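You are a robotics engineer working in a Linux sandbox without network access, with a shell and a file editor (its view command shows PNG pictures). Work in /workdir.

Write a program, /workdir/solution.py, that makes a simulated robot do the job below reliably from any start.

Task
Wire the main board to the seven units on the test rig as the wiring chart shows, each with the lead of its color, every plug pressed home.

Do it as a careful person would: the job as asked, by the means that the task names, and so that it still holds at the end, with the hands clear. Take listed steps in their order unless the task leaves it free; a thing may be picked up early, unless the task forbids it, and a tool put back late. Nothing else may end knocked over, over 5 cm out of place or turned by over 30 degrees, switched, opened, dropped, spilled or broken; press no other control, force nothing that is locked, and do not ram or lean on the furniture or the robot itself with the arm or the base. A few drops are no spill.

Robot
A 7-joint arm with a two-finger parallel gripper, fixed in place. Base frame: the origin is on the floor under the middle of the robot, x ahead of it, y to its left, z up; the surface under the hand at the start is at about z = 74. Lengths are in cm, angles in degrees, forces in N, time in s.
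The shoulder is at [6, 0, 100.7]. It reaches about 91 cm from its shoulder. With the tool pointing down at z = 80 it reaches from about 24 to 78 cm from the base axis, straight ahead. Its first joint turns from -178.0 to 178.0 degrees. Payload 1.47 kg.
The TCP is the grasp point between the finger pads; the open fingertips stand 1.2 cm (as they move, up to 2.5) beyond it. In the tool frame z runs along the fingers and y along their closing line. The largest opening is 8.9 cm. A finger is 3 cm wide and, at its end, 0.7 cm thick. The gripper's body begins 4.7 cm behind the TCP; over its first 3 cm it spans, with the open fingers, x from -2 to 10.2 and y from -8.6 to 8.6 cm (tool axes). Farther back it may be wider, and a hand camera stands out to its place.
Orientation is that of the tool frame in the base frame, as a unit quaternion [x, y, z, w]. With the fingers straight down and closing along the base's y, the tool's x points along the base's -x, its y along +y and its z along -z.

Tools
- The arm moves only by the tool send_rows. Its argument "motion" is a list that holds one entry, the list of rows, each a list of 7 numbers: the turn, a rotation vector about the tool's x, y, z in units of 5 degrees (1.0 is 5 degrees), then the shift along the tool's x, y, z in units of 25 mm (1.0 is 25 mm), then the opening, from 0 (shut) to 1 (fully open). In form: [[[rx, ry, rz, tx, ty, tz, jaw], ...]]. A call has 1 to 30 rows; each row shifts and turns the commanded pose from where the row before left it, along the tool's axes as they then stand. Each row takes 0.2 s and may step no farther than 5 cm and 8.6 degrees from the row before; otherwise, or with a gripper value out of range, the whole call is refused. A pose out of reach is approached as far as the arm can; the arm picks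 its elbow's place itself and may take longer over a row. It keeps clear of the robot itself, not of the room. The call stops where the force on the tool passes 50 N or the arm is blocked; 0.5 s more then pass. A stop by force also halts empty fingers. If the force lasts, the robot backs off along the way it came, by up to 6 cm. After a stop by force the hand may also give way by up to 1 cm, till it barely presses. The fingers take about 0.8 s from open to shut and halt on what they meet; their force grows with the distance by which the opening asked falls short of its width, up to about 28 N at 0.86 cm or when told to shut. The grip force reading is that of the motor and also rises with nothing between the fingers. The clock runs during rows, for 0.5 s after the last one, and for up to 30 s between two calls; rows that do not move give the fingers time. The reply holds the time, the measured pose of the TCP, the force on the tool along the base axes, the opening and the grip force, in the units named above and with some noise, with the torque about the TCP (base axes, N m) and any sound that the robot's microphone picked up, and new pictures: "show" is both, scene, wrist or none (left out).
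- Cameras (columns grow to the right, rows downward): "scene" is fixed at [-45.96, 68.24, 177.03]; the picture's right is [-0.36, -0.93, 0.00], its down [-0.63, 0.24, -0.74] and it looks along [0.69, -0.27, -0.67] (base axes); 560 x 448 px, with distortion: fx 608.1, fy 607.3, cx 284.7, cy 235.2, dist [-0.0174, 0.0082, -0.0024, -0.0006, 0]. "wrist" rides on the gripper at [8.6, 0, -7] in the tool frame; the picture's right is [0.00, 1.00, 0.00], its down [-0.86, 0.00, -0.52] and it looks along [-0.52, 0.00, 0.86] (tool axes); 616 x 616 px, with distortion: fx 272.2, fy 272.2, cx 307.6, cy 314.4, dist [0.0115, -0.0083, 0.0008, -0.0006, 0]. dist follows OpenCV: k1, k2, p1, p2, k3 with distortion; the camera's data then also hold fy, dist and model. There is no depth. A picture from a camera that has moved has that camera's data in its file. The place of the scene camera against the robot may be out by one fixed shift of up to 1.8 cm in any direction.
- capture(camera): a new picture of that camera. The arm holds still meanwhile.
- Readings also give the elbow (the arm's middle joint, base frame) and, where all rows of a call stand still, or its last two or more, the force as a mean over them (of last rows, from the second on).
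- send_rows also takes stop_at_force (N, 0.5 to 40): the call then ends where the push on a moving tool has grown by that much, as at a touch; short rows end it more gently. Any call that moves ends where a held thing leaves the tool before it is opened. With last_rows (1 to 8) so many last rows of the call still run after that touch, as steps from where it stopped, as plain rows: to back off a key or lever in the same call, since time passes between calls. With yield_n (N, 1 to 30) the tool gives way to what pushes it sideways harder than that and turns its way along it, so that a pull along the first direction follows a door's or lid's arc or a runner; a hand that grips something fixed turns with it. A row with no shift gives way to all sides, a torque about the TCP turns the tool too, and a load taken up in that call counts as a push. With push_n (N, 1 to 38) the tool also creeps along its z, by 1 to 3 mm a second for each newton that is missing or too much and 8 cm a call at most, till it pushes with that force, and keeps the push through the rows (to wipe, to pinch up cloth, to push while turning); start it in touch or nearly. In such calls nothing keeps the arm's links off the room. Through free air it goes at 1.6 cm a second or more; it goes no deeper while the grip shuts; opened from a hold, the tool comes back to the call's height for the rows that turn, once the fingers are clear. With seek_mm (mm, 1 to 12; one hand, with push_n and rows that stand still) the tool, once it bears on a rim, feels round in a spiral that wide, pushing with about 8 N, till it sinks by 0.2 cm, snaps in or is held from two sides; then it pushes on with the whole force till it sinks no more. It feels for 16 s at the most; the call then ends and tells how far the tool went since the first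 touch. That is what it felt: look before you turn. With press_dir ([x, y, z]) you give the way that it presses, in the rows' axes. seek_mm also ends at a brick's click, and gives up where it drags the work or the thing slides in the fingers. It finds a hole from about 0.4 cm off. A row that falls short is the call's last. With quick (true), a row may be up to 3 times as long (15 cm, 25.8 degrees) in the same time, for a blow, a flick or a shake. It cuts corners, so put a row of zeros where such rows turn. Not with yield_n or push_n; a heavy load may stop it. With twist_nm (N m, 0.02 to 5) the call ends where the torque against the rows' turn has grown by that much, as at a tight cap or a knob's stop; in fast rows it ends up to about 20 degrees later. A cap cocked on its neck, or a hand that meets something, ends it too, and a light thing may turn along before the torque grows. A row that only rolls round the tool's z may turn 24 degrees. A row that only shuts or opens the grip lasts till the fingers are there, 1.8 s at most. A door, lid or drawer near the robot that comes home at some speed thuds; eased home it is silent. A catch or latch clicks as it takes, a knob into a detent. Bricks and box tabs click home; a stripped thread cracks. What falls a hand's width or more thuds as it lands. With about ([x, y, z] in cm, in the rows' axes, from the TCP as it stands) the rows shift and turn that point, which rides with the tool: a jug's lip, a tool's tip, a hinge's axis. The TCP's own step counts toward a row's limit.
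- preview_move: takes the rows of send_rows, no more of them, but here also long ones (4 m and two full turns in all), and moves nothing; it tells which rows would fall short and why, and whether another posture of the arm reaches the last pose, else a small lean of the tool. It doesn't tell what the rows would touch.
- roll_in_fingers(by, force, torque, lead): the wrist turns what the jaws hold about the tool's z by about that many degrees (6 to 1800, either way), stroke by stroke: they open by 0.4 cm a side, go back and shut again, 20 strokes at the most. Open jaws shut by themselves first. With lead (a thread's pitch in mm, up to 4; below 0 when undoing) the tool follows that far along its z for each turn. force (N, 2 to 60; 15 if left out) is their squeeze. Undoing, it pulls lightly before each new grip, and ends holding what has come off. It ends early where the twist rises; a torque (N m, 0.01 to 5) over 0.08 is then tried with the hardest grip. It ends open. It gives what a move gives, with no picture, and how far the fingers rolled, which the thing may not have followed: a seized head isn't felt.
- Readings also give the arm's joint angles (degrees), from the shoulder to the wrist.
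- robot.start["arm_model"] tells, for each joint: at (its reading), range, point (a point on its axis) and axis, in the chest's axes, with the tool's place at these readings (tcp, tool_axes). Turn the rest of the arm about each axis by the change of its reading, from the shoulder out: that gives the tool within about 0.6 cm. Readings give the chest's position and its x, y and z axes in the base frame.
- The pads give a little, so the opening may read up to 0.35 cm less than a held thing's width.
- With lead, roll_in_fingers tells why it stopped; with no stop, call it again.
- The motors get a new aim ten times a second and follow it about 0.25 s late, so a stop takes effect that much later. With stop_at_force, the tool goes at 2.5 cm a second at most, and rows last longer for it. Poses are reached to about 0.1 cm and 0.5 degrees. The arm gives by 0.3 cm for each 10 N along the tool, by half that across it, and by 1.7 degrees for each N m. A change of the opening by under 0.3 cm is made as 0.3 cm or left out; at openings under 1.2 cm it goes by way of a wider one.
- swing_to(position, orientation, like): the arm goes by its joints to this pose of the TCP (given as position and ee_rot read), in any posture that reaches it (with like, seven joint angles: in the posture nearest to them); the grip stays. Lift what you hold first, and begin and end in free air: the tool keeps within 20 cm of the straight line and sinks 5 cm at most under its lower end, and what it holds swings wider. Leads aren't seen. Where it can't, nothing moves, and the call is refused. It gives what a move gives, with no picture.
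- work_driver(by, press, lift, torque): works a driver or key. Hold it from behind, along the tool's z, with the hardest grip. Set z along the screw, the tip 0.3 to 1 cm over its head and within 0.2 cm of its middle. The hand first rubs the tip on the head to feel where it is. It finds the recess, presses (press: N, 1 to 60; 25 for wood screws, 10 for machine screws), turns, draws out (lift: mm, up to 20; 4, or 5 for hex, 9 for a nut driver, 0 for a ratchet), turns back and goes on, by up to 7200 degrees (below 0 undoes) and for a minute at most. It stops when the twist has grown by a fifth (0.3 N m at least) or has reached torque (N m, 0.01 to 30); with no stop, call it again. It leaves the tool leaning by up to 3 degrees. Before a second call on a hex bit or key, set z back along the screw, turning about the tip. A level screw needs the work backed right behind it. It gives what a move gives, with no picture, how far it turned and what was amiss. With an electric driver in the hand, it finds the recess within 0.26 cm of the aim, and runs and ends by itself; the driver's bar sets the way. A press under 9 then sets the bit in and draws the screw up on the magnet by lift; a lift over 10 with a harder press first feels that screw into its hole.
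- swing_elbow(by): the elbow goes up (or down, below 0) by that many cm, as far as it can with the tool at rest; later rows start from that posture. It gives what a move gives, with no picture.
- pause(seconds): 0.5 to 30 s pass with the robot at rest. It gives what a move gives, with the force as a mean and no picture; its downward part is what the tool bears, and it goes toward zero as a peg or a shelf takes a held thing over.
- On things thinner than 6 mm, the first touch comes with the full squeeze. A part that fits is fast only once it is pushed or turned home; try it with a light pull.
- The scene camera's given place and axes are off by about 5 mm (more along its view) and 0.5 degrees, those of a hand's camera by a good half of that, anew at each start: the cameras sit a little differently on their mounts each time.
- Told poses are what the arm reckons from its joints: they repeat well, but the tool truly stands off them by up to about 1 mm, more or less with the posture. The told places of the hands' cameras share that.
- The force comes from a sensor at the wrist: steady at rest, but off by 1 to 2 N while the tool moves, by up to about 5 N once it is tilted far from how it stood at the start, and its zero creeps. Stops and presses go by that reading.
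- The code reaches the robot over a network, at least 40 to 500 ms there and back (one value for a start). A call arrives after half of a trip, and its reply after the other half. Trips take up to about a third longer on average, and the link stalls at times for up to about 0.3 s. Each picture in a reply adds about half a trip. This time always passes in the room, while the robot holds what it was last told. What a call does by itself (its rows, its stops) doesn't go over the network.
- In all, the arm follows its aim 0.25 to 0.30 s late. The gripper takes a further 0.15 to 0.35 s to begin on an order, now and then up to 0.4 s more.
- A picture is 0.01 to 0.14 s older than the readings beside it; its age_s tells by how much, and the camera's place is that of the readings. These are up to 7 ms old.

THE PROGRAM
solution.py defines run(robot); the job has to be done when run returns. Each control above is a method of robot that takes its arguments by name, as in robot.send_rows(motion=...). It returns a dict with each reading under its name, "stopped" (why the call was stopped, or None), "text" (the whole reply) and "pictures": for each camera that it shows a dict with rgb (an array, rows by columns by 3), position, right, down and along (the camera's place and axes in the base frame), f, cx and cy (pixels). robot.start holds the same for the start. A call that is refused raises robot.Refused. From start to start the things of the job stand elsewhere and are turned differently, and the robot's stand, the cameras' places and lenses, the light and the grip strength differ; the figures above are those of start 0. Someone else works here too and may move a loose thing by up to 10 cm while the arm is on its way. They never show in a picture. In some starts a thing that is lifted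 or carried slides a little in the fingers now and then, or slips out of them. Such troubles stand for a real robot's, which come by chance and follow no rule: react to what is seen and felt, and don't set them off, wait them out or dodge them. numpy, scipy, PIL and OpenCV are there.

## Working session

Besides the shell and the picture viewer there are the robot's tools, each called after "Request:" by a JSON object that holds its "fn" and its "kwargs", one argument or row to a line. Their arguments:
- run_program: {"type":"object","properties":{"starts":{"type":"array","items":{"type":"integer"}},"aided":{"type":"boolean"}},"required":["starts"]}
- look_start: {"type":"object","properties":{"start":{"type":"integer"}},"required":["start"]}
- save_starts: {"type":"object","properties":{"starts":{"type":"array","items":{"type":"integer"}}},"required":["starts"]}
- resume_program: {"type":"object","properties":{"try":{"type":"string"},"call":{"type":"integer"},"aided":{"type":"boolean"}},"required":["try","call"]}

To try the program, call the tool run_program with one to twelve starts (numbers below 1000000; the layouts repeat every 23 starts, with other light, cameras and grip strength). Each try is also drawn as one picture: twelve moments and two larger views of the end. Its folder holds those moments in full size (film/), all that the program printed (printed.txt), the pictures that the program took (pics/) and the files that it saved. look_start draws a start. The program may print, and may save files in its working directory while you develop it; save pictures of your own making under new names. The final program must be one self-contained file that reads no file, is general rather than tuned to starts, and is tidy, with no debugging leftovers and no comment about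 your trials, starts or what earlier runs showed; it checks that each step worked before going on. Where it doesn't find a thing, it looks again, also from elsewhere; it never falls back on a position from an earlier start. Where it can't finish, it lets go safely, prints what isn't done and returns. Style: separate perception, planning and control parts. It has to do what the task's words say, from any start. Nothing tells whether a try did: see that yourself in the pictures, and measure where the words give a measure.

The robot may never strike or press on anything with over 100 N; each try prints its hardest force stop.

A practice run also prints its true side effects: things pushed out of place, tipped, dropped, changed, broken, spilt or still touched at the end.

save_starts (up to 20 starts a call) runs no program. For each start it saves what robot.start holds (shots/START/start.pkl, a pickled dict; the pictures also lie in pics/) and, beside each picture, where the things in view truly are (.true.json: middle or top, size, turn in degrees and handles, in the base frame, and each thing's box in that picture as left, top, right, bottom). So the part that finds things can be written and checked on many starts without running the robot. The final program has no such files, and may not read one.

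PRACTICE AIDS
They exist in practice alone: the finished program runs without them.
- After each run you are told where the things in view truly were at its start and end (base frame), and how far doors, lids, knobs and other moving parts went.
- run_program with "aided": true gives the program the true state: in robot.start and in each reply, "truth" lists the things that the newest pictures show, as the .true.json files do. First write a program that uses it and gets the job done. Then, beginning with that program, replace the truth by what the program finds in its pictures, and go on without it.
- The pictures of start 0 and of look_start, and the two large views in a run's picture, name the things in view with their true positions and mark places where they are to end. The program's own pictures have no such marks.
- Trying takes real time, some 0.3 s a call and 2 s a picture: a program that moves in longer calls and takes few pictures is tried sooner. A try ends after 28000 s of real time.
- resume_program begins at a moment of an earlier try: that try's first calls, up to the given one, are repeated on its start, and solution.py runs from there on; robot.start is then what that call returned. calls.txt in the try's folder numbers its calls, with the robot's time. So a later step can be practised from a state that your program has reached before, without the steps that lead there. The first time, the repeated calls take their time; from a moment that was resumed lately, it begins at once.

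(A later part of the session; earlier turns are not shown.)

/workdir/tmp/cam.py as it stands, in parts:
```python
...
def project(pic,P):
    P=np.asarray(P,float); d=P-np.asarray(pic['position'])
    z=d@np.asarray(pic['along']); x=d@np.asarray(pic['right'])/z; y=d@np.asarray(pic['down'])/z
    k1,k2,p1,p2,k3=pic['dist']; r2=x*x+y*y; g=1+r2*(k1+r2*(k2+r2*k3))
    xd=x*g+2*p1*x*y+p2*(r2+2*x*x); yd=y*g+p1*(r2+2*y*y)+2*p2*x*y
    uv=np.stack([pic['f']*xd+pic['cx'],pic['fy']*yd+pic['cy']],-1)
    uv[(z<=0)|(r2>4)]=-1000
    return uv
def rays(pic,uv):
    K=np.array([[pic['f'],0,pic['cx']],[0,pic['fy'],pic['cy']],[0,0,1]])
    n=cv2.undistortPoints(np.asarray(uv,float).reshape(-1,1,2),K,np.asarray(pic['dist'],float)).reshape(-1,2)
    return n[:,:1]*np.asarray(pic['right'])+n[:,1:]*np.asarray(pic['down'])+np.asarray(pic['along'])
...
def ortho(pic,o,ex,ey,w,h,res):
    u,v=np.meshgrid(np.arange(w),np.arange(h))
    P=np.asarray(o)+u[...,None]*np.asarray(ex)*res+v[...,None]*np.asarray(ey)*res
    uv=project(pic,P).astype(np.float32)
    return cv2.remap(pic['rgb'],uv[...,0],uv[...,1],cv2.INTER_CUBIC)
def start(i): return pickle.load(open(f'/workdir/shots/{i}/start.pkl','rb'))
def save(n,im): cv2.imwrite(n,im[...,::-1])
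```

```bash
cd /workdir; cat > tmp/lib0.py <<'E'
import numpy as np, cv2, pickle, time
from scipy.spatial.transform import Rotation as Rot
def frame(yaw, lean):
    """tool z leans by `lean` from straight down toward heading `yaw`; camera behind/below for lean>0"""
    R0=np.array([[-1,0,0],[0,1,0],[0,0,-1.]])
    return Rot.from_euler('z',yaw,degrees=True).as_matrix()@Rot.from_euler('y',-lean,degrees=True).as_matrix()@R0
class Arm:
    def __init__(s,robot):
        s.r=robot; s.take(robot.start); s.jaw=min(1,robot.start['width']/8.9); s.n=0; s.log=[]
    def take(s,rep):
        s.rep=rep; s.p=np.array(rep['position'],float); s.R=Rot.from_quat(rep['ee_rot']).as_matrix()
    def rows(s,way,jaw,step=4.0,turn=7.0):
        p,R=s.p,s.R; out=[]
        for p1,R1 in way:
            p1=np.array(p1,float); R1=R if R1 is None else R1
            rv=Rot.from_matrix(R.T@R1).as_rotvec()
            n=int(max(1,np.ceil(np.linalg.norm(p1-p)/step),np.ceil(np.degrees(np.linalg.norm(rv))/turn)))
            d=(p1-p)/n
            for i in range(n):
                out.append([*(np.degrees(rv)/n/5),*(R.T@d/2.5),jaw]); R=R@Rot.from_rotvec(rv/n).as_matrix(); p=p+d
        return [[float(x) for x in r] for r in out]
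    def go(s,p=None,R=None,jaw=None,step=4.0,turn=7.0,still=0,show=None,tag='',**kw):
        if jaw is not None: s.jaw=jaw
        p=s.p if p is None else np.array(p,float); R=s.R if R is None else R
        rows=s.rows([(p,R)],s.jaw,step,turn)+[[0]*6+[s.jaw]]*still
        while rows:
            k=dict(kw)
            if show and len(rows)<=30: k['show']=show
            t=time.time()
            rep=s.r.send_rows(motion=[rows[:30]],**k); rows=rows[30:]; s.take(rep)
            if rep['stopped']: break
        print(tag,'t',rep['time'],'err',np.round(s.p-p,2),np.round(np.degrees(Rot.from_matrix(R.T@s.R).as_rotvec()),1),'F',rep['ft_force'],'w',rep['width'],rep['gripper_force'],'q',rep['joint angles'],rep['stopped'],'real %.1f'%(time.time()-t))
        s.keep(rep,tag)
        return rep
    def keep(s,rep,tag):
        if rep.get('pictures'):
            pickle.dump(rep,open(f'rep_{s.n:03d}_{tag}.pkl','wb')); s.n+=1
E
cat > tmp/e1.py <<'E'
def run(robot):
    a=Arm(robot)
    a.go([50,-14,96],frame(0,0),show='both',tag='a')
    print(a.rep['text'])
    for y in (-2,-14,-26):
        a.go([52,y,84],frame(0,0),show='wrist',tag='b')
    for y in (-26,-14,-2):
        a.go([52,y,86],frame(0,-25),show='wrist',tag='c')
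    a.go([45,0,90],frame(0,0))
    a.go([34,15,82],frame(0,0),show='wrist',tag='d')
    a.go([34,15,78],frame(0,0),show='both',tag='d')
    a.go([39,25,82],frame(0,0),show='wrist',tag='d')
    a.go([39,25,78],frame(0,0),show='wrist',tag='d')
    a.go([39,15,90],frame(0,0),jaw=0.3,still=5,show='both',tag='e')
    a.go([39,15,90],frame(0,45),jaw=0.15,still=5,show='both',tag='e')
    a.go([39,15,90],frame(90,-45),jaw=0.0,still=5,show='both',tag='e')
    print(a.rep.get('truth'))
E
cat tmp/lib0.py tmp/e1.py > solution.py
```

```text
(no output)
```

Request:
{"fn": "run_program", "kwargs": {
  "starts": [1],
  "aided": true
}}

```text
start 1: the program ran to its end; ended at 34 s after 15 calls; force stops 0; side effects: none; picture: runs/002_start1/film.png
truly, at the start (base frame, cm): red lead middle [49.6, -47.3, 74.3]; red plug middle [35.3, -48.5, 74.7], turned -86.0 degrees; red plug middle [63.9, -46.3, 74.7], turned -86.0 degrees; blue lead middle [51.1, 23.2, 74.3]; blue plug middle [36.9, 24.9, 74.7], turned -97.0 degrees; blue plug middle [65.3, 21.4, 74.7], turned -97.0 degrees; white lead middle [45.7, 14.4, 74.3]; white plug middle [31.4, 15.2, 74.6], turned -94.0 degrees; white plug middle [60.0, 13.3, 74.6], turned -94.0 degrees; yellow lead middle [46.0, -41.7, 74.3]; yellow plug middle [31.7, -42.0, 74.7], turned -89.0 degrees; yellow plug middle [60.3, -41.6, 74.7], turned -89.0 degrees; purple lead middle [50.9, -55.7, 74.3]; purple plug middle [36.7, -54.6, 74.6], turned -95.0 degrees; purple plug middle [65.2, -57.1, 74.6], turned -95.0 degrees; orange lead middle [42.2, 20.7, 74.3]
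truly, at the end (base frame, cm): red lead middle [49.6, -47.3, 74.3]; red plug middle [35.3, -48.5, 74.7], turned -86.0 degrees; red plug middle [63.9, -46.3, 74.7], turned -86.0 degrees; blue lead middle [51.1, 23.2, 74.3]; blue plug middle [36.9, 24.9, 74.7], turned -97.0 degrees; blue plug middle [65.3, 21.4, 74.7], turned -97.0 degrees; white lead middle [45.7, 14.4, 74.3]; white plug middle [31.4, 15.2, 74.6], turned -94.0 degrees; white plug middle [60.0, 13.3, 74.6], turned -94.0 degrees; yellow lead middle [46.0, -41.7, 74.3]; yellow plug middle [31.7, -42.0, 74.7], turned -89.0 degrees; yellow plug middle [60.3, -41.6, 74.7], turned -89.0 degrees; purple lead middle [50.9, -55.7, 74.3]; purple plug middle [36.7, -54.6, 74.6], turned -95.0 degrees; purple plug middle [65.2, -57.1, 74.6], turned -95.0 degrees; orange lead middle [42.2, 20.7, 74.3]
99.4, 56.7, -78.1] None real 4.5
e t 34.1 err [0.   0.   0.08] [-0.4  0.  -0.2] F [0.0, -0.4, -0.1] w 0.0 22.6 q [155.3, -77.7, -78.6, 115.6, -70.4, 139.5, -175.5] None real 6.7
[{'name': 'red lead', 'centre': [49.6, -47.3, 74.3], 'corners': [[62.0, -46.4, 74.7], [37.2, -48.3, 74.7], [37.2, -48.3, 74.7], [62.0, -46.4, 74.7]], 'top_z': 74.7}, {'name': 'red plug', 'centre': [35.3, -48.5, 74.7], 'size': [1.4, 1.4, 4.2], 'yaw': -86.0, 'tilt': 90, 'foot_top_z': [74.0, 75.4]}, {'name': 'red plug', 'centre': [63.9, -46.3, 74.7], 'size': [1.4, 1.4, 4.2], 'yaw': -86.0, 'tilt': 90, 'foot_top_z': [74.0, 75.4]}, {'name': 'blue lead', 'centre': [51.1, 23.2, 74.3], 'corners': [[38.8, 24.6, 74.7], [38.8, 24.6, 74.7], [63.4, 21.6, 74.7], [63.4, 21.6, 74.7]], 'top_z': 74.7}, {'name': 'blue plug', 'centre': [36.9, 24.9, 74.7], 'size': [1.4, 1.4, 4.2], 'yaw': -97.0, 'tilt': 90, 'foot_top_z': [74.0, 75.4]}, {'name': 'blue plug', 'centre':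 [65.3, 21.4, 74.7], 'size': [1.4, 1.4, 4.2], 'yaw': -97.0, 'tilt': 90, 'foot_top_z': [74.0, 75.4]}, {'name': 'white lead', 'centre': [45.7, 14.4, 74.3], 'corners': [[33.3, 15.1, 74.6], [33.3, 15.1, 74.6], [58.1, 13.4, 74.6], [58.1, 13.4, 74.6]], 'top_z': 74.6}, {'name': 'white plug', 'centre': [31.4, 15.2, 74.6], 'size': [1.8, 1.2, 4.2], 'yaw': -94.0, 'tilt': 90, 'foot_top_z': [74.0, 75.2]}, {'name': 'white plug', 'centre': [60.0, 13.3, 74.6], 'size': [1.8, 1.2, 4.2], 'yaw': -94.0, 'tilt': 90, 'foot_top_z': [74.0, 75.2]}, {'name': 'yellow lead', 'centre': [46.0, -41.7, 74.3], 'corners': [[58.4, -41.7, 74.7], [33.6, -42.0, 74.7], [33.6, -42.0, 74.7], [58.4, -41.7, 74.7]], 'top_z': 74.7}, {'name': 'yellow plug', 'centre': [31.7, -42.0, 74.7], 'size': [1.4, 1.4, 4.2], 'yaw': -89.0, 'tilt': 90, 'foot_top_z': [74.0, 75.4]}, {'name': 'yellow plug', 'centre': [60.3, -41.6, 74.7], 'size': [1.4, 1.4, 4.2], 'yaw': -89.0, 'tilt': 90, 'foot_top_z': [74.0, 75.4]}, {'name': 'purple lead', 'centre': [50.9, -55.7, 74.3], 'corners': [[38.6, -54.8, 74.6], [38.6, -54.8, 74.6], [63.3, -56.9, 74.6], [63.3, -56.9, 74.6]], 'top_z': 74.6}, {'name': 'purple plug', 'centre': [36.7, -54.6, 74.6], 'size': [1.8, 1.2, 4.2], 'yaw': -95.0, 'tilt': 90, 'foot_top_z': [74.0, 75.2]}, {'name': 'purple plug', 'centre': [65.2, -57.1, 74.6], 'size': [1.8, 1.2, 4.2], 'yaw': -95.0, 'tilt': 90, 'foot_top_z': [74.0, 75.2]}, {'name': 'orange lead', 'centre': [42.2, 20.7, 74.3], 'corners': [[29.8, 21.1, 74.7], [29.8, 21.1, 74.7], [54.6, 20.2, 74.7], [54.6, 20.2, 74.7]], 'top_z': 74.7}]
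```

```bash
cd /workdir; ls runs/002_start1 runs/002_start1/pics; cut -c1-220 runs/002_start1/printed.txt; cat runs/002_start1/calls.txt | cut -c1-200; cat > tmp/mont.py <<'E'
import sys, cv2, numpy as np
out=sys.argv[1]; cols=int(sys.argv[2]); sc=float(sys.argv[3]); fs=sys.argv[4:]
ims=[cv2.imread(f) for f in fs]
h=max(i.shape[0] for i in ims); w=max(i.shape[1] for i in ims)
L=[]
for f,i in zip(fs,ims):
    c=np.zeros((h,w,3),np.uint8); c[:i.shape[0],:i.shape[1]]=i
    c=cv2.resize(c,None,fx=sc,fy=sc,interpolation=cv2.INTER_CUBIC if sc>1 else cv2.INTER_AREA)
    cv2.putText(c,f.split('/')[-1][:-4],(3,14),0,0.45,(0,255,255),1); L.append(c)
while len(L)%cols: L.append(L[0]*0)
cv2.imwrite(out,np.vstack([np.hstack(L[i:i+cols]) for i in range(0,len(L),cols)]))
E
python3 tmp/mont.py tmp/a.png 3 1 $(ls runs/002_start1/pics/*wrist.png | sed -n 2,7p)
```

```text
runs/002_start1:
calls.txt
film
film.png
pics
printed.txt
rep_000_a.pkl
rep_001_b.pkl
rep_002_b.pkl
rep_003_b.pkl
rep_004_c.pkl
rep_005_c.pkl
rep_006_c.pkl
rep_007_d.pkl
rep_008_d.pkl
rep_009_d.pkl
rep_010_d.pkl
rep_011_e.pkl
rep_012_e.pkl
rep_013_e.pkl
solution.py

runs/002_start1/pics:
000_scene.json
000_scene.png
000_wrist.json
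000_wrist.png
001_scene.json
001_scene.png
001_wrist.json
001_wrist.png
002_wrist.json
002_wrist.png
003_wrist.json
003_wrist.png
004_wrist.json
004_wrist.png
006_wrist.json
006_wrist.png
007_wrist.json
007_wrist.png
008_wrist.json
008_wrist.png
011_wrist.json
011_wrist.png
012_scene.json
012_scene.png
012_wrist.json
012_wrist.png
013_wrist.json
013_wrist.png
014_wrist.json
014_wrist.png
015_scene.json
015_scene.png
015_wrist.json
015_wrist.png
016_scene.json
016_scene.png
016_wrist.json
016_wrist.png
017_scene.json
017_scene.png
017_wrist.json
017_wrist.png
a t 1.5 err [ 0.    0.   -0.06] [ 0.   0.2 -0.1] F [-0.1, 0.1, 0.0] w 8.88 0.0 q [83.1, -51.5, -78.1, 115.1, -50.4, 83.4, -160.2] None real 3.9
time: 1.5
position: [50.0, -14.0, 95.94]
ee_rot: [-0.001, 1.0, 0.0, -0.002]
ft_force: [-0.1, 0.1, 0.0]
wrist_torque: [-0.01, -0.01, -0.01]
width: 8.88
gripper_force: 0.0
joint angles: [83.1, -51.5, -78.1, 115.1, -50.4, 83.4, -160.2]
elbow: [8.39, -22.7, 119.8]
joints allow a turn about the tool's z of: [360.0, -20.0]
chest position: [0.0, 0.01, 100.7]
chest axes: [[1.0, 0.0, 0.0], [0.0, 1.0, 0.0], [0.0, 0.0, 1.0]]
b t 3.7 err [0.1  0.02 0.02] [ 0.1 -0.5  0.1] F [0.0, 0.1, -0.1] w 8.88 0.1 q [101.7, -51.8, -94.2, 124.4, -58.9, 66.4, -141.8] None real 3.0
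b t 5.4 err [ 0.   -0.05 -0.03] [-0.3  0.  -0.1] F [-0.1, 0.0, 0.2] w 8.88 0.1 q [91.1, -54.6, -95.8, 119.5, -59.9, 69.0, -157.1] None real 2.6
b t 7.6 err [0.   0.06 0.03] [0.2 0.2 0. ] F [0.0, -0.2, -0.2] w 8.88 0.2 q [87.8, -57.5, -99.9, 108.4, -61.0, 72.4, -171.3] None real 3.0
c t 10.1 err [-0.06 -0.02 -0.01] [ 0.1 -0.2  0. ] F [0.2, 0.2, 0.2] w 8.88 0.0 q [111.9, -61.8, -106.8, 79.5, -56.9, 105.3, -175.4] None real 3.7
c t 11.8 err [-0.02 -0.05  0.03] [ 0.1 -0.2  0.1] F [0.3, 0.4, 0.2] w 8.88 0.1 q [114.0, -60.2, -102.0, 91.7, -51.8, 102.3, -160.4] None real 2.7
c t 13.5 err [ 0.07 -0.03  0.09] [-0.2  0.3  0.1] F [0.0, 0.0, 0.0] w 8.88 0.1 q [122.5, -60.7, -99.9, 95.9, -47.4, 99.8, -147.3] None real 2.9
 t 15.4 err [-0.07 -0.02  0.05] [ 0.1 -0.2  0. ] F [0.0, -0.1, 0.1] w 8.88 0.0 q [87.5, -57.9, -73.6, 134.9, -56.3, 78.0, -136.5] None real 1.5
d t 18.1 err [-0.01  0.02  0.08] [-0.5  0.1  0. ] F [0.0, 0.1, 0.3] w 8.88 0.1 q [101.6, -50.7, -77.1, 153.7, -59.8, 60.2, -108.2] None real 3.2
d t 19.4 err [0.06 0.07 0.01] [ 0.3  0.2 -0.1] F [0.1, 0.3, 0.4] w 8.88 0.0 q [108.5, -46.8, -88.0, 153.8, -65.9, 53.4, -105.2] None real 3.3
d t 21.1 err [ 0.01 -0.04  0.06] [ 0.1 -0.2  0. ] F [0.2, 0.3, 0.2] w 8.88 0.0 q [133.4, -45.6, -92.9, 135.2, -57.0, 58.6, -102.2] None real 2.6
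d t 22.4 err [-0.01  0.03  0.01] [-0.3  0.3 -0.2] F [0.1, 0.0, 0.0] w 8.88 0.0 q [138.5, -47.4, -101.4, 135.3, -62.3, 54.1, -100.0] None real 2.6
e t 25.1 err [-0.09 -0.03 -0.05] [ 0.2 -0.5  0.1] F [0.1, 0.1, 0.2] w 2.64 0.1 q [102.7, -51.7, -68.8, 141.2, -50.8, 72.2, -114.9] None real 4.3
e t 28.5 err [-0.01 -0.02  0.03] [-0.1 -0.   0. ] F [-0.3, -0.1, 0.1] w 1.35 0.1 q [82.5, -51.7, -52.0, 168.4, -99.4, 56.7, -78.1] None real 4.5
e t 34.1 err [0.   0.   0.08] [-0.4  0.  -0.2] F [0.0, -0.4, -0.1] w 0.0 22.6 q [155.3, -77.7, -78.6, 115.6, -70.4, 139.5, -175.5] None real 6.7
[{'name': 'red lead', 'centre': [49.6, -47.3, 74.3], 'corners': [[62.0, -46.4, 74.7], [37.2, -48.3, 74.7], [37.2, -48.3, 74.7], [62.0, -46.4, 74.7]], 'top_z': 74.7}, {'name': 'red plug', 'centre': [35.3, -48.5, 74.7], 's
1 1.5 s send_rows
2 3.7 s send_rows
3 5.4 s send_rows
4 7.6 s send_rows
5 10.1 s send_rows
6 11.8 s send_rows
7 13.5 s send_rows
8 15.4 s send_rows
9 18.1 s send_rows
10 19.4 s send_rows
11 21.1 s send_rows
12 22.4 s send_rows
13 25.1 s send_rows
14 28.5 s send_rows
15 34.1 s send_rows
```

View /workdir/tmp/a.png

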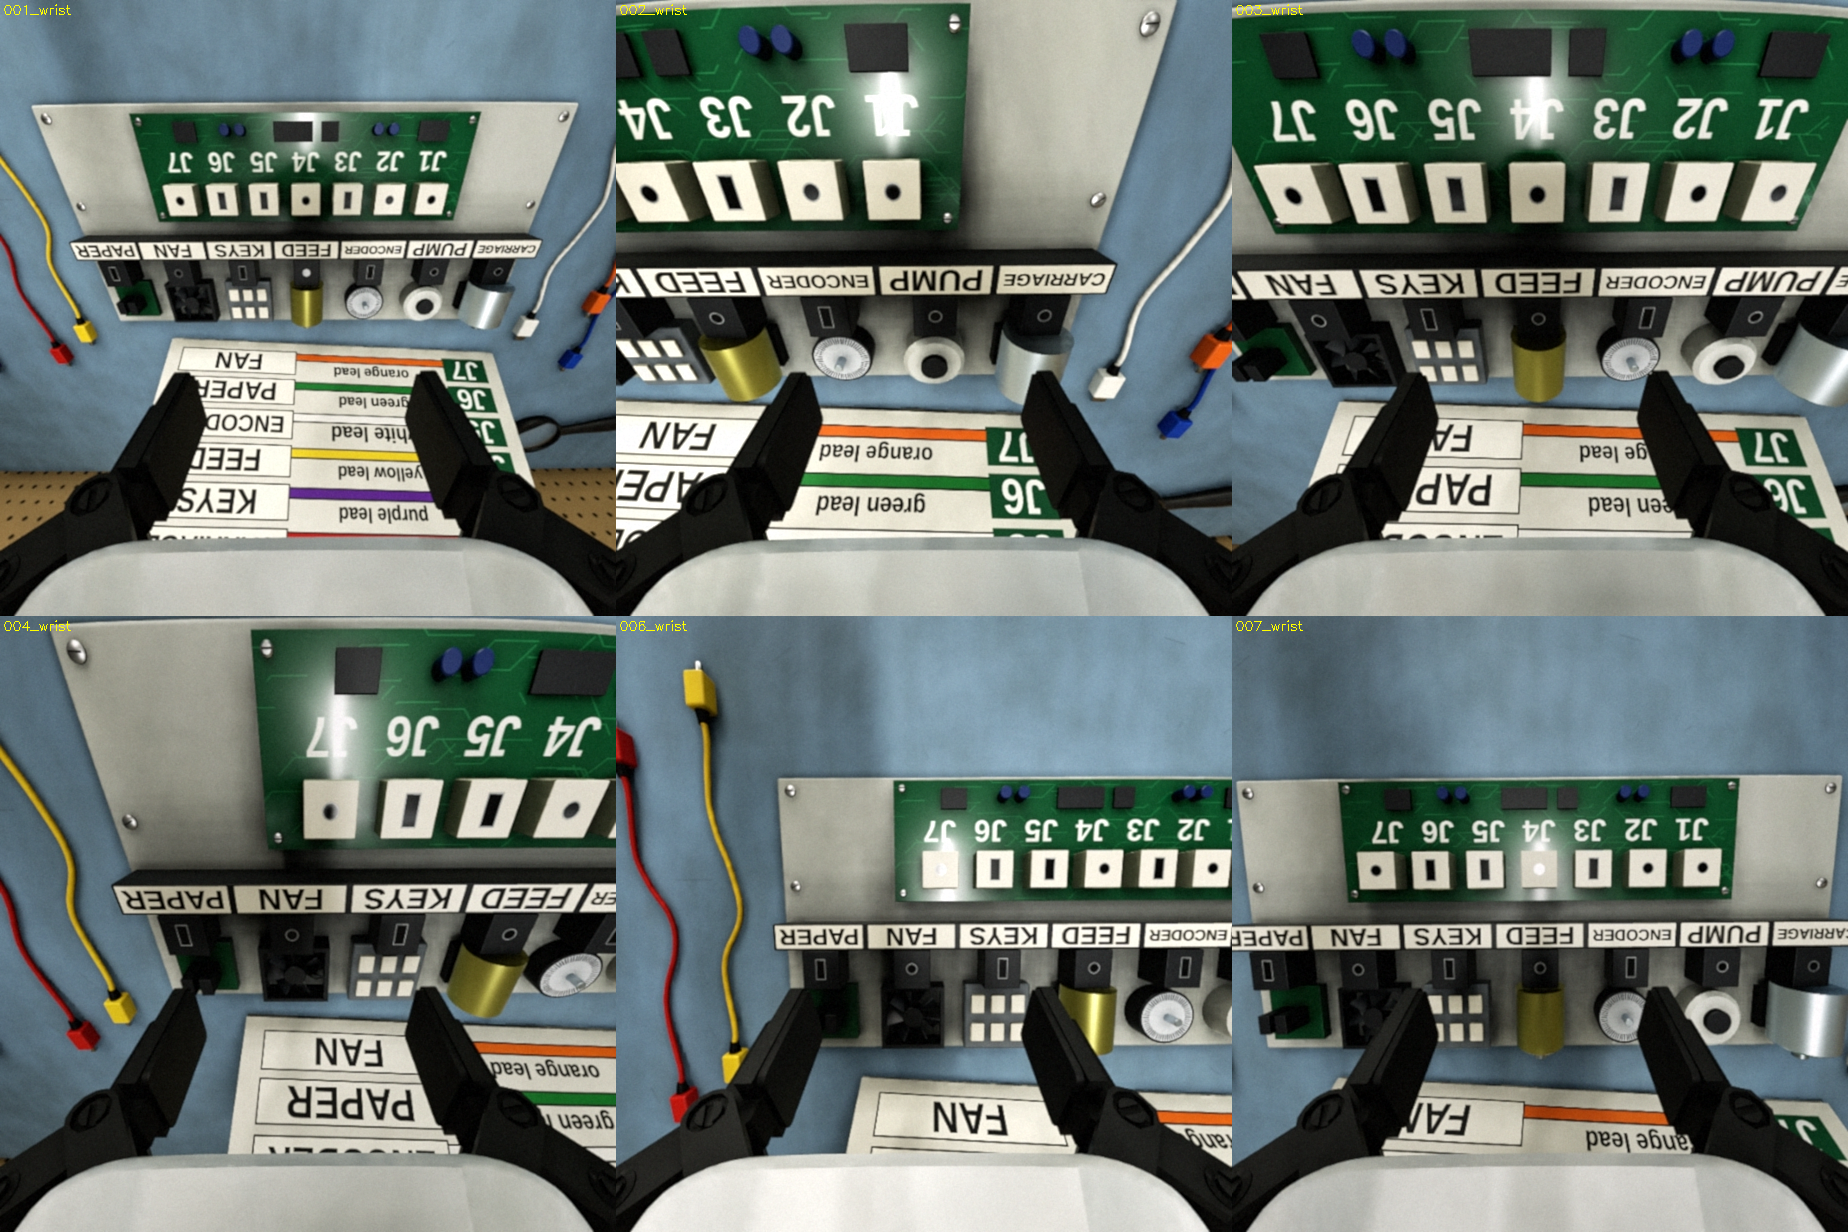

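```bash
cd /workdir; P=runs/002_start1/pics; python3 tmp/mont.py tmp/a.png 3 1 $P/012_wrist.png $P/014_wrist.png $P/015_wrist.png $P/016_wrist.png $P/017_wrist.png $P/011_wrist.png;  python3 tmp/mont.py tmp/b.png 2 1.6 $P/012_scene.png $P/015_scene.png $P/016_scene.png $P/017_scene.png
```

```text
(no output)
```

View /workdir/tmp/a.png

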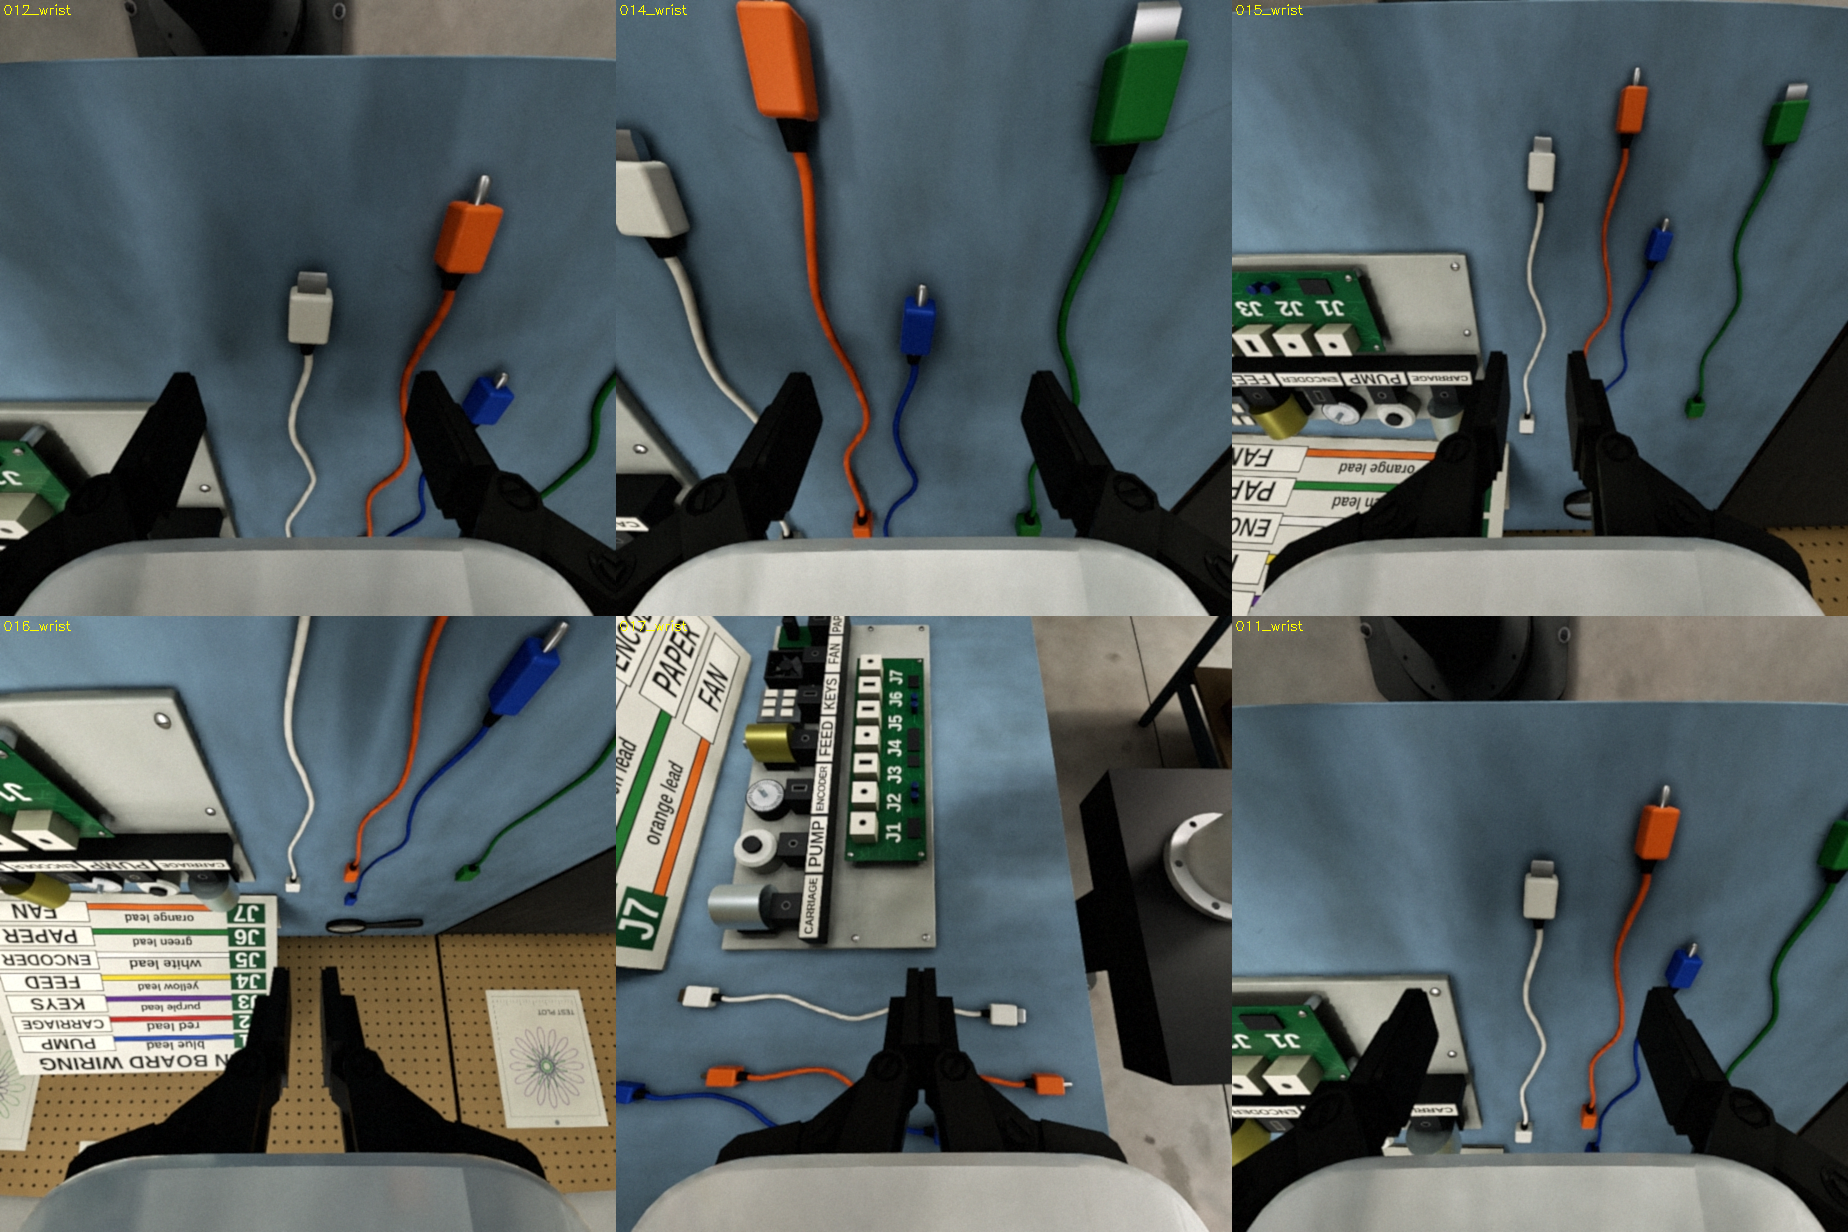

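View /workdir/tmp/b.png

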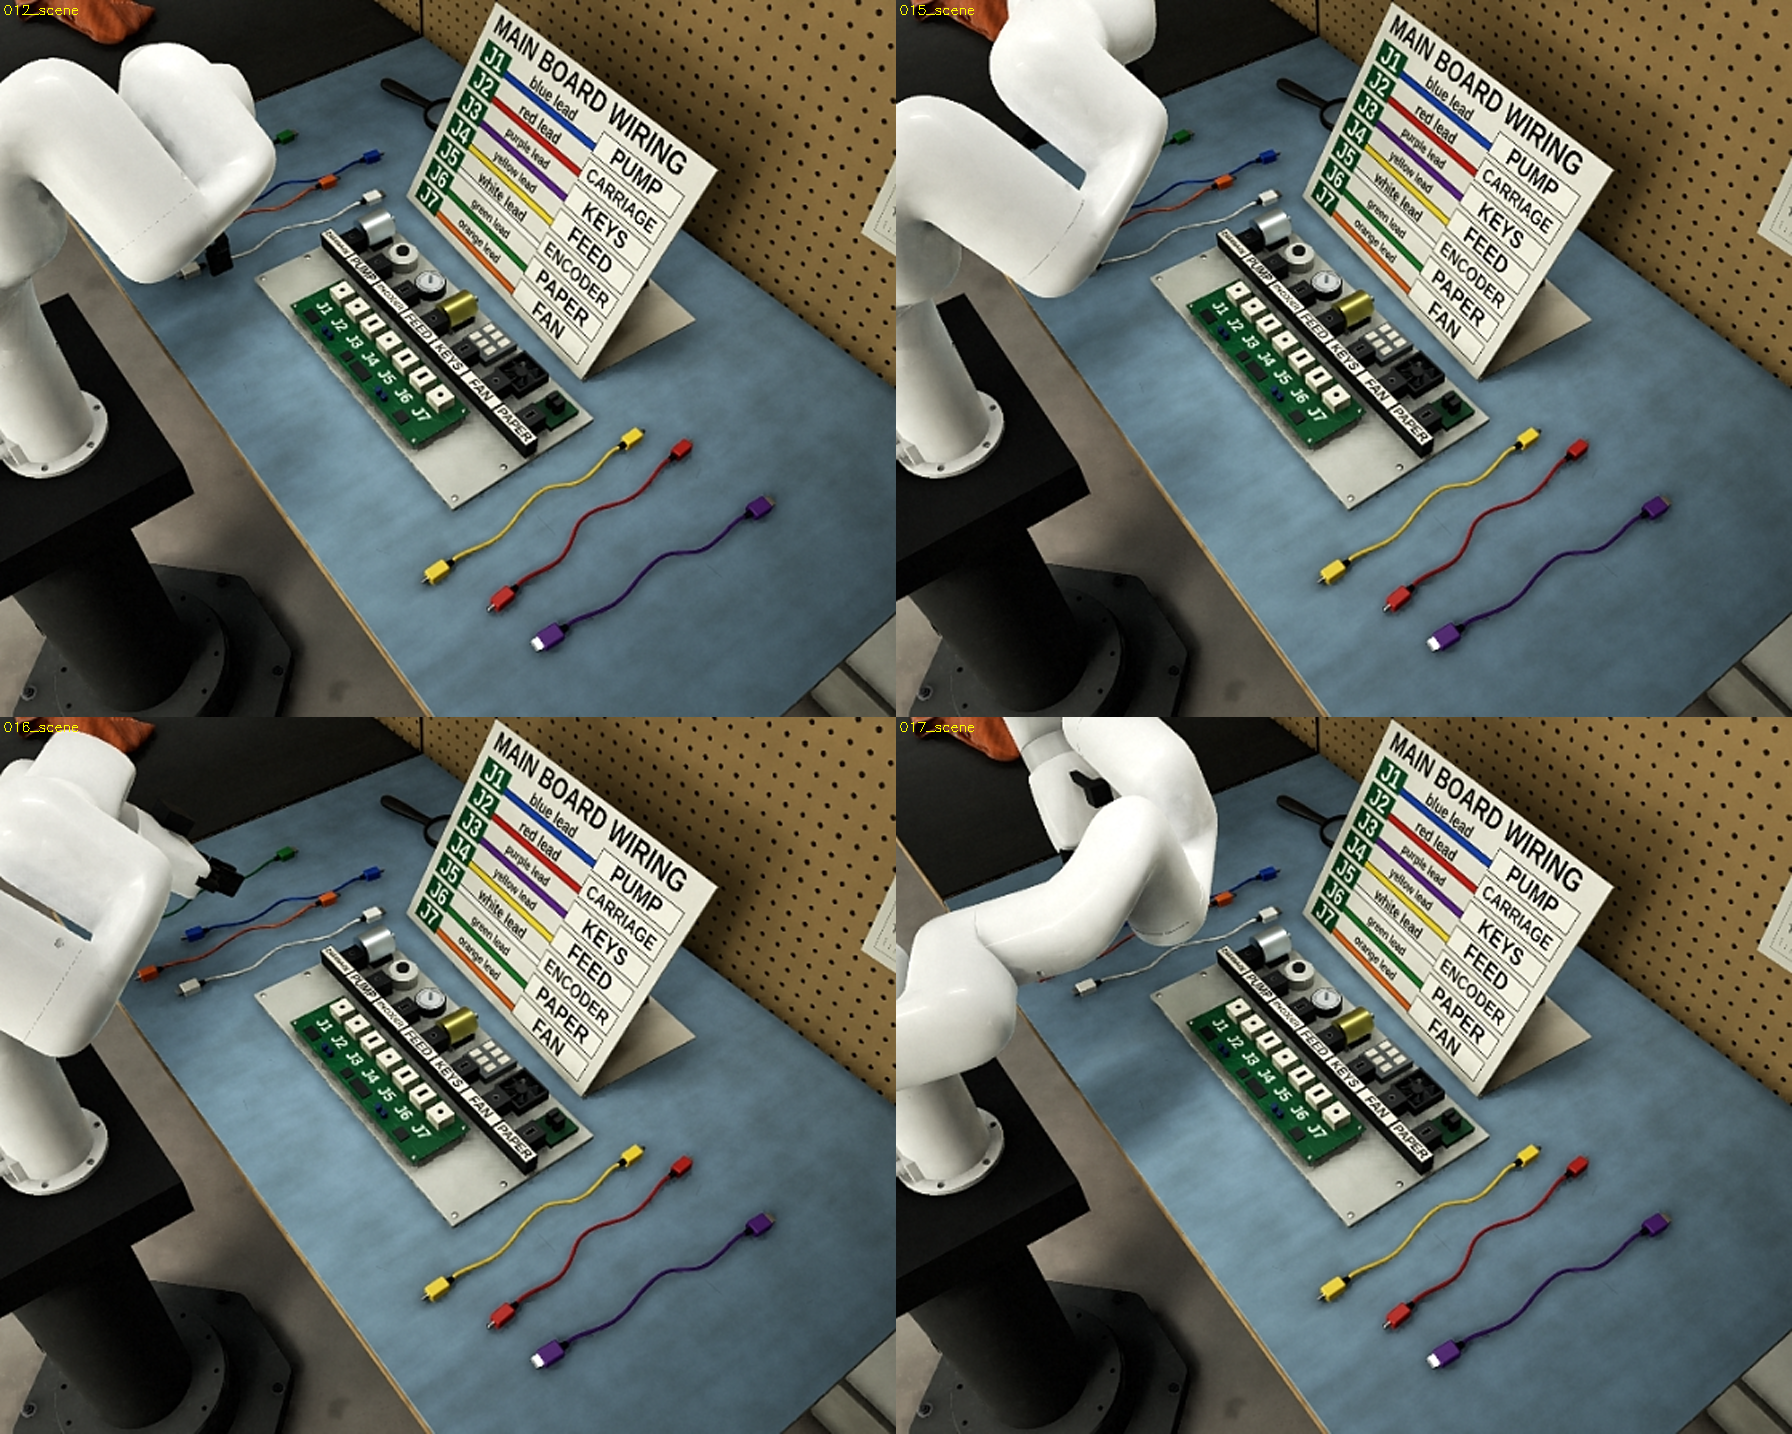

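```bash
cd /workdir; cat > tmp/t1.py <<'E'
import sys,glob; sys.path.insert(0,'tmp')
from cam import *
from scipy.optimize import least_squares
R=[pickle.load(open(f,'rb')) for f in sorted(glob.glob('runs/002_start1/rep_*'))]
W=[r['pictures']['wrist'] for r in R]
def tri(obs):
    A=np.zeros((3,3)); b=np.zeros(3)
    for i,uv in obs:
        d=rays(W[i],[uv])[0]; d/=np.linalg.norm(d); M=np.eye(3)-np.outer(d,d); A+=M; b+=M@W[i]['position']
    P=np.linalg.solve(A,b); return np.round(P,2),[np.round(project(W[i],P[None])[0]-uv,1).tolist() for i,uv in obs]
print('J1',tri([(0,(431,199)),(1,(892-616,191)),(2,(1778-1232,192)),(5,(1702-1232,867-616))]))
print('J4',tri([(0,(305,201)),(1,(649-616,193)),(2,(1537-1232,194)),(3,(571,810-616)),(4,(1104-616,868-616))]))
print('J7',tri([(0,(179,201)),(2,(1293-1232,196)),(3,(329,811-616)),(5,(1376-1232,870-616))]))
print('CAR',tri([(0,(498,271)),(1,(1044-616,315)),(5,(1813-1232,966-616))]))
print('FEED',tri([(0,(306,272)),(1,(716-616,317)),(2,(1538-1232,318)),(3,(510,934-616)),(4,(1093-616,967-616)),(5,(1540-1232,968-616))]))
print('PAPER',tri([(0,(113,273)),(3,(183,935-616)),(4,(820-616,968-616)),(5,(1267-1232,969-616))]))
print('rail',tri([(0,(541,236)),(1,(1117-616,264))]), tri([(0,(70,240)),(3,(112,884-616)),(4,(774-616,926-616))]))
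print('plate',tri([(0,(33,105)),(4,(779-616,778-616)),(5,(1236-1232,780-616))]))
print('pcb',tri([(0,(131,113)),(3,(251,630-616)),(4,(894-616,781-616)),(5,(1339-1232,783-616))]))
print('chart',tri([(0,(173,338)),(3,(247,1017-616)),(4,(862-616,1077-616))]))
print('enc',tri([(0,(364,301)),(1,(839-616,360)),(2,(1633-1232,361)),(3,(580,978-616))]))
print('pump',tri([(0,(424,305)),(1,(933-616,368)),(2,(1715-1232,368))]))
o=ortho(W[5],[36,-40,77.2],[0,1,0],[1,0,0],1040,520,0.05); save('tmp/a.png',o[::-1,::-1])
for k,(i,c,z) in enumerate([(8,(31.4,15.2),75.2),(10,(27.9,21.2),75.4),(10,(36.9,24.9),75.4),(7,(31.4,15.2),75.2)]):
    o=ortho(W[i],[c[0]-4,c[1]-2,z],[0,1,0],[1,0,0],200,400,0.02)
    for j in range(0,400,50): o[j,:12]=255
    L=o if k==0 else np.hstack([L,o])
save('tmp/b.png',cv2.resize(L,None,fx=2,fy=2))
E
python3 tmp/t1.py
```

```text
J1 (array([45.01, -3.48, 77.78]), [[-0.2, 0.6], [-0.5, -2.7], [0.0, 0.2], [0.3, 0.8]])
J4 (array([ 45.08, -14.28,  77.78]), [[0.1, -0.4], [-1.1, -2.0], [-0.8, 0.1], [-0.6, 0.3], [0.8, 1.5]])
J7 (array([ 45.13, -25.07,  77.7 ]), [[0.9, -0.2], [1.0, -1.0], [0.3, -0.0], [-2.3, 0.6]])
CAR (array([51.68,  4.83, 77.49]), [[-0.2, 0.4], [-0.6, -1.3], [1.0, 0.5]])
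FEED (array([ 51.81, -14.21,  77.36]), [[0.1, 0.1], [-0.3, -1.6], [0.1, -0.4], [-0.4, -0.5], [1.8, 1.7], [-1.1, 0.2]])
PAPER (array([ 51.84, -33.35,  77.39]), [[1.1, -0.6], [0.7, -1.3], [-0.4, 1.2], [-2.8, 0.6]])
rail (array([48.01,  6.79, 78.74]), [[2.1, 1.8], [-3.8, -3.5]]) (array([ 48.77, -36.5 ,  77.19]), [[0.3, 1.2], [1.1, -1.0], [-0.9, -1.0]])
plate (array([ 38.08, -36.82,  74.64]), [[0.5, 0.0], [-0.2, -0.2], [-0.3, 0.1]])
pcb (array([ 38.81, -28.23,  75.83]), [[-0.0, -0.1], [1.1, 0.9], [-0.5, 0.5], [-0.3, -0.8]])
chart (array([ 61.8 , -31.23,  74.71]), [[-0.7, -0.2], [0.6, -0.9], [0.1, 1.4]])
enc (array([55.51, -7.85, 76.93]), [[0.9, 1.5], [-1.4, -1.4], [0.0, -0.3], [-0.4, -0.7]])
pump (array([56.36, -1.48, 76.62]), [[-3.0, 2.9], [-0.4, -3.1], [5.9, -1.1]])
```

View /workdir/tmp/b.png

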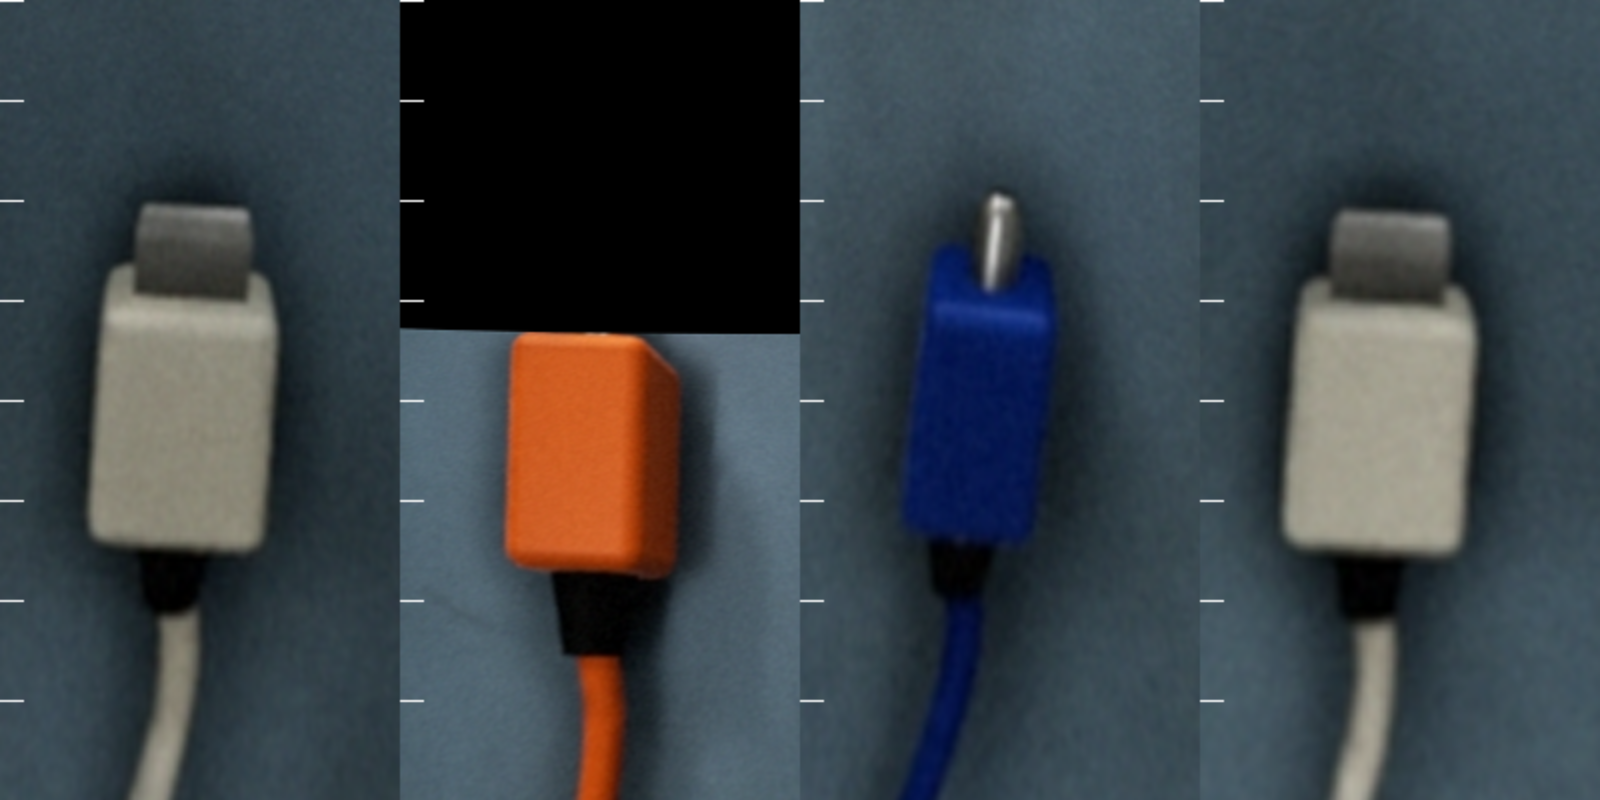

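```bash
cd /workdir; cat > tmp/e2.py <<'E'
def plugs(a,col):
    return [(t['centre'],t['yaw'],t['tilt']) for t in a.rep.get('truth',[]) if t['name']==col+' plug']
def grasp_pose(c,head,al,c1a=0.8,c1h=0.15):
    A=np.array([np.cos(np.radians(head)),np.sin(np.radians(head)),0]); H=np.array([0,0,1.])
    R=frame(head+180,-al)
    rear=np.array([c[0],c[1],74.0])-1.1*A
    tip=rear+c1a*A+c1h*H+1.5*R[:,0]
    return tip-2.45*R[:,2],R
def quat(R): return [float(x) for x in Rot.from_matrix(R).as_quat()]
def run(robot):
    a=Arm(robot)
    p,R=grasp_pose([63.9,-46.3],4,60)
    rep=robot.swing_to(position=[float(x) for x in p+[0,0,15]],orientation=quat(R),like=[-38,20,0,70,0,30,0]); a.take(rep); print(rep['text'])
    a.go(p+[0,0,5],R,jaw=0.4,show='both',tag='pre')
    a.go(p+[0,0,0.5],R,show='both',tag='down',still=2)
    a.go(p+[0,0,-1],R,tag='touch',step=0.1,stop_at_force=3)
    print(a.p-p)
    a.go(a.p+[0,0,0.3],R,tag='up')
    a.go(jaw=0,still=5,show='both',tag='grip'); print(plugs(a,'red'))
    a.go(p+[0,0,8],R,show='both',tag='lift'); print(plugs(a,'red'))
    a.go(p+[-8,0,8],frame(184,30),show='both',tag='upright'); print(plugs(a,'red'))
    a.go(p+[-16,0,4],frame(184,30),show='both',tag='upright'); print(plugs(a,'red'))
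    a.go(p+[-16,0,20],frame(184,30),show='both',tag='high'); print(plugs(a,'red'))
    a.go(p+[-16,0,35],frame(184,30),show='both',tag='high',still=4); print(plugs(a,'red'))
    a.go(p+[-16,0,35],frame(184,-30),show='both',tag='high',still=4); print(plugs(a,'red'))
    a.go(p+[-16,0,35],frame(184,-80),show='both',tag='high',still=4); print(plugs(a,'red'))
E
cat tmp/lib0.py tmp/e2.py > solution.py
```

```text
(no output)
```

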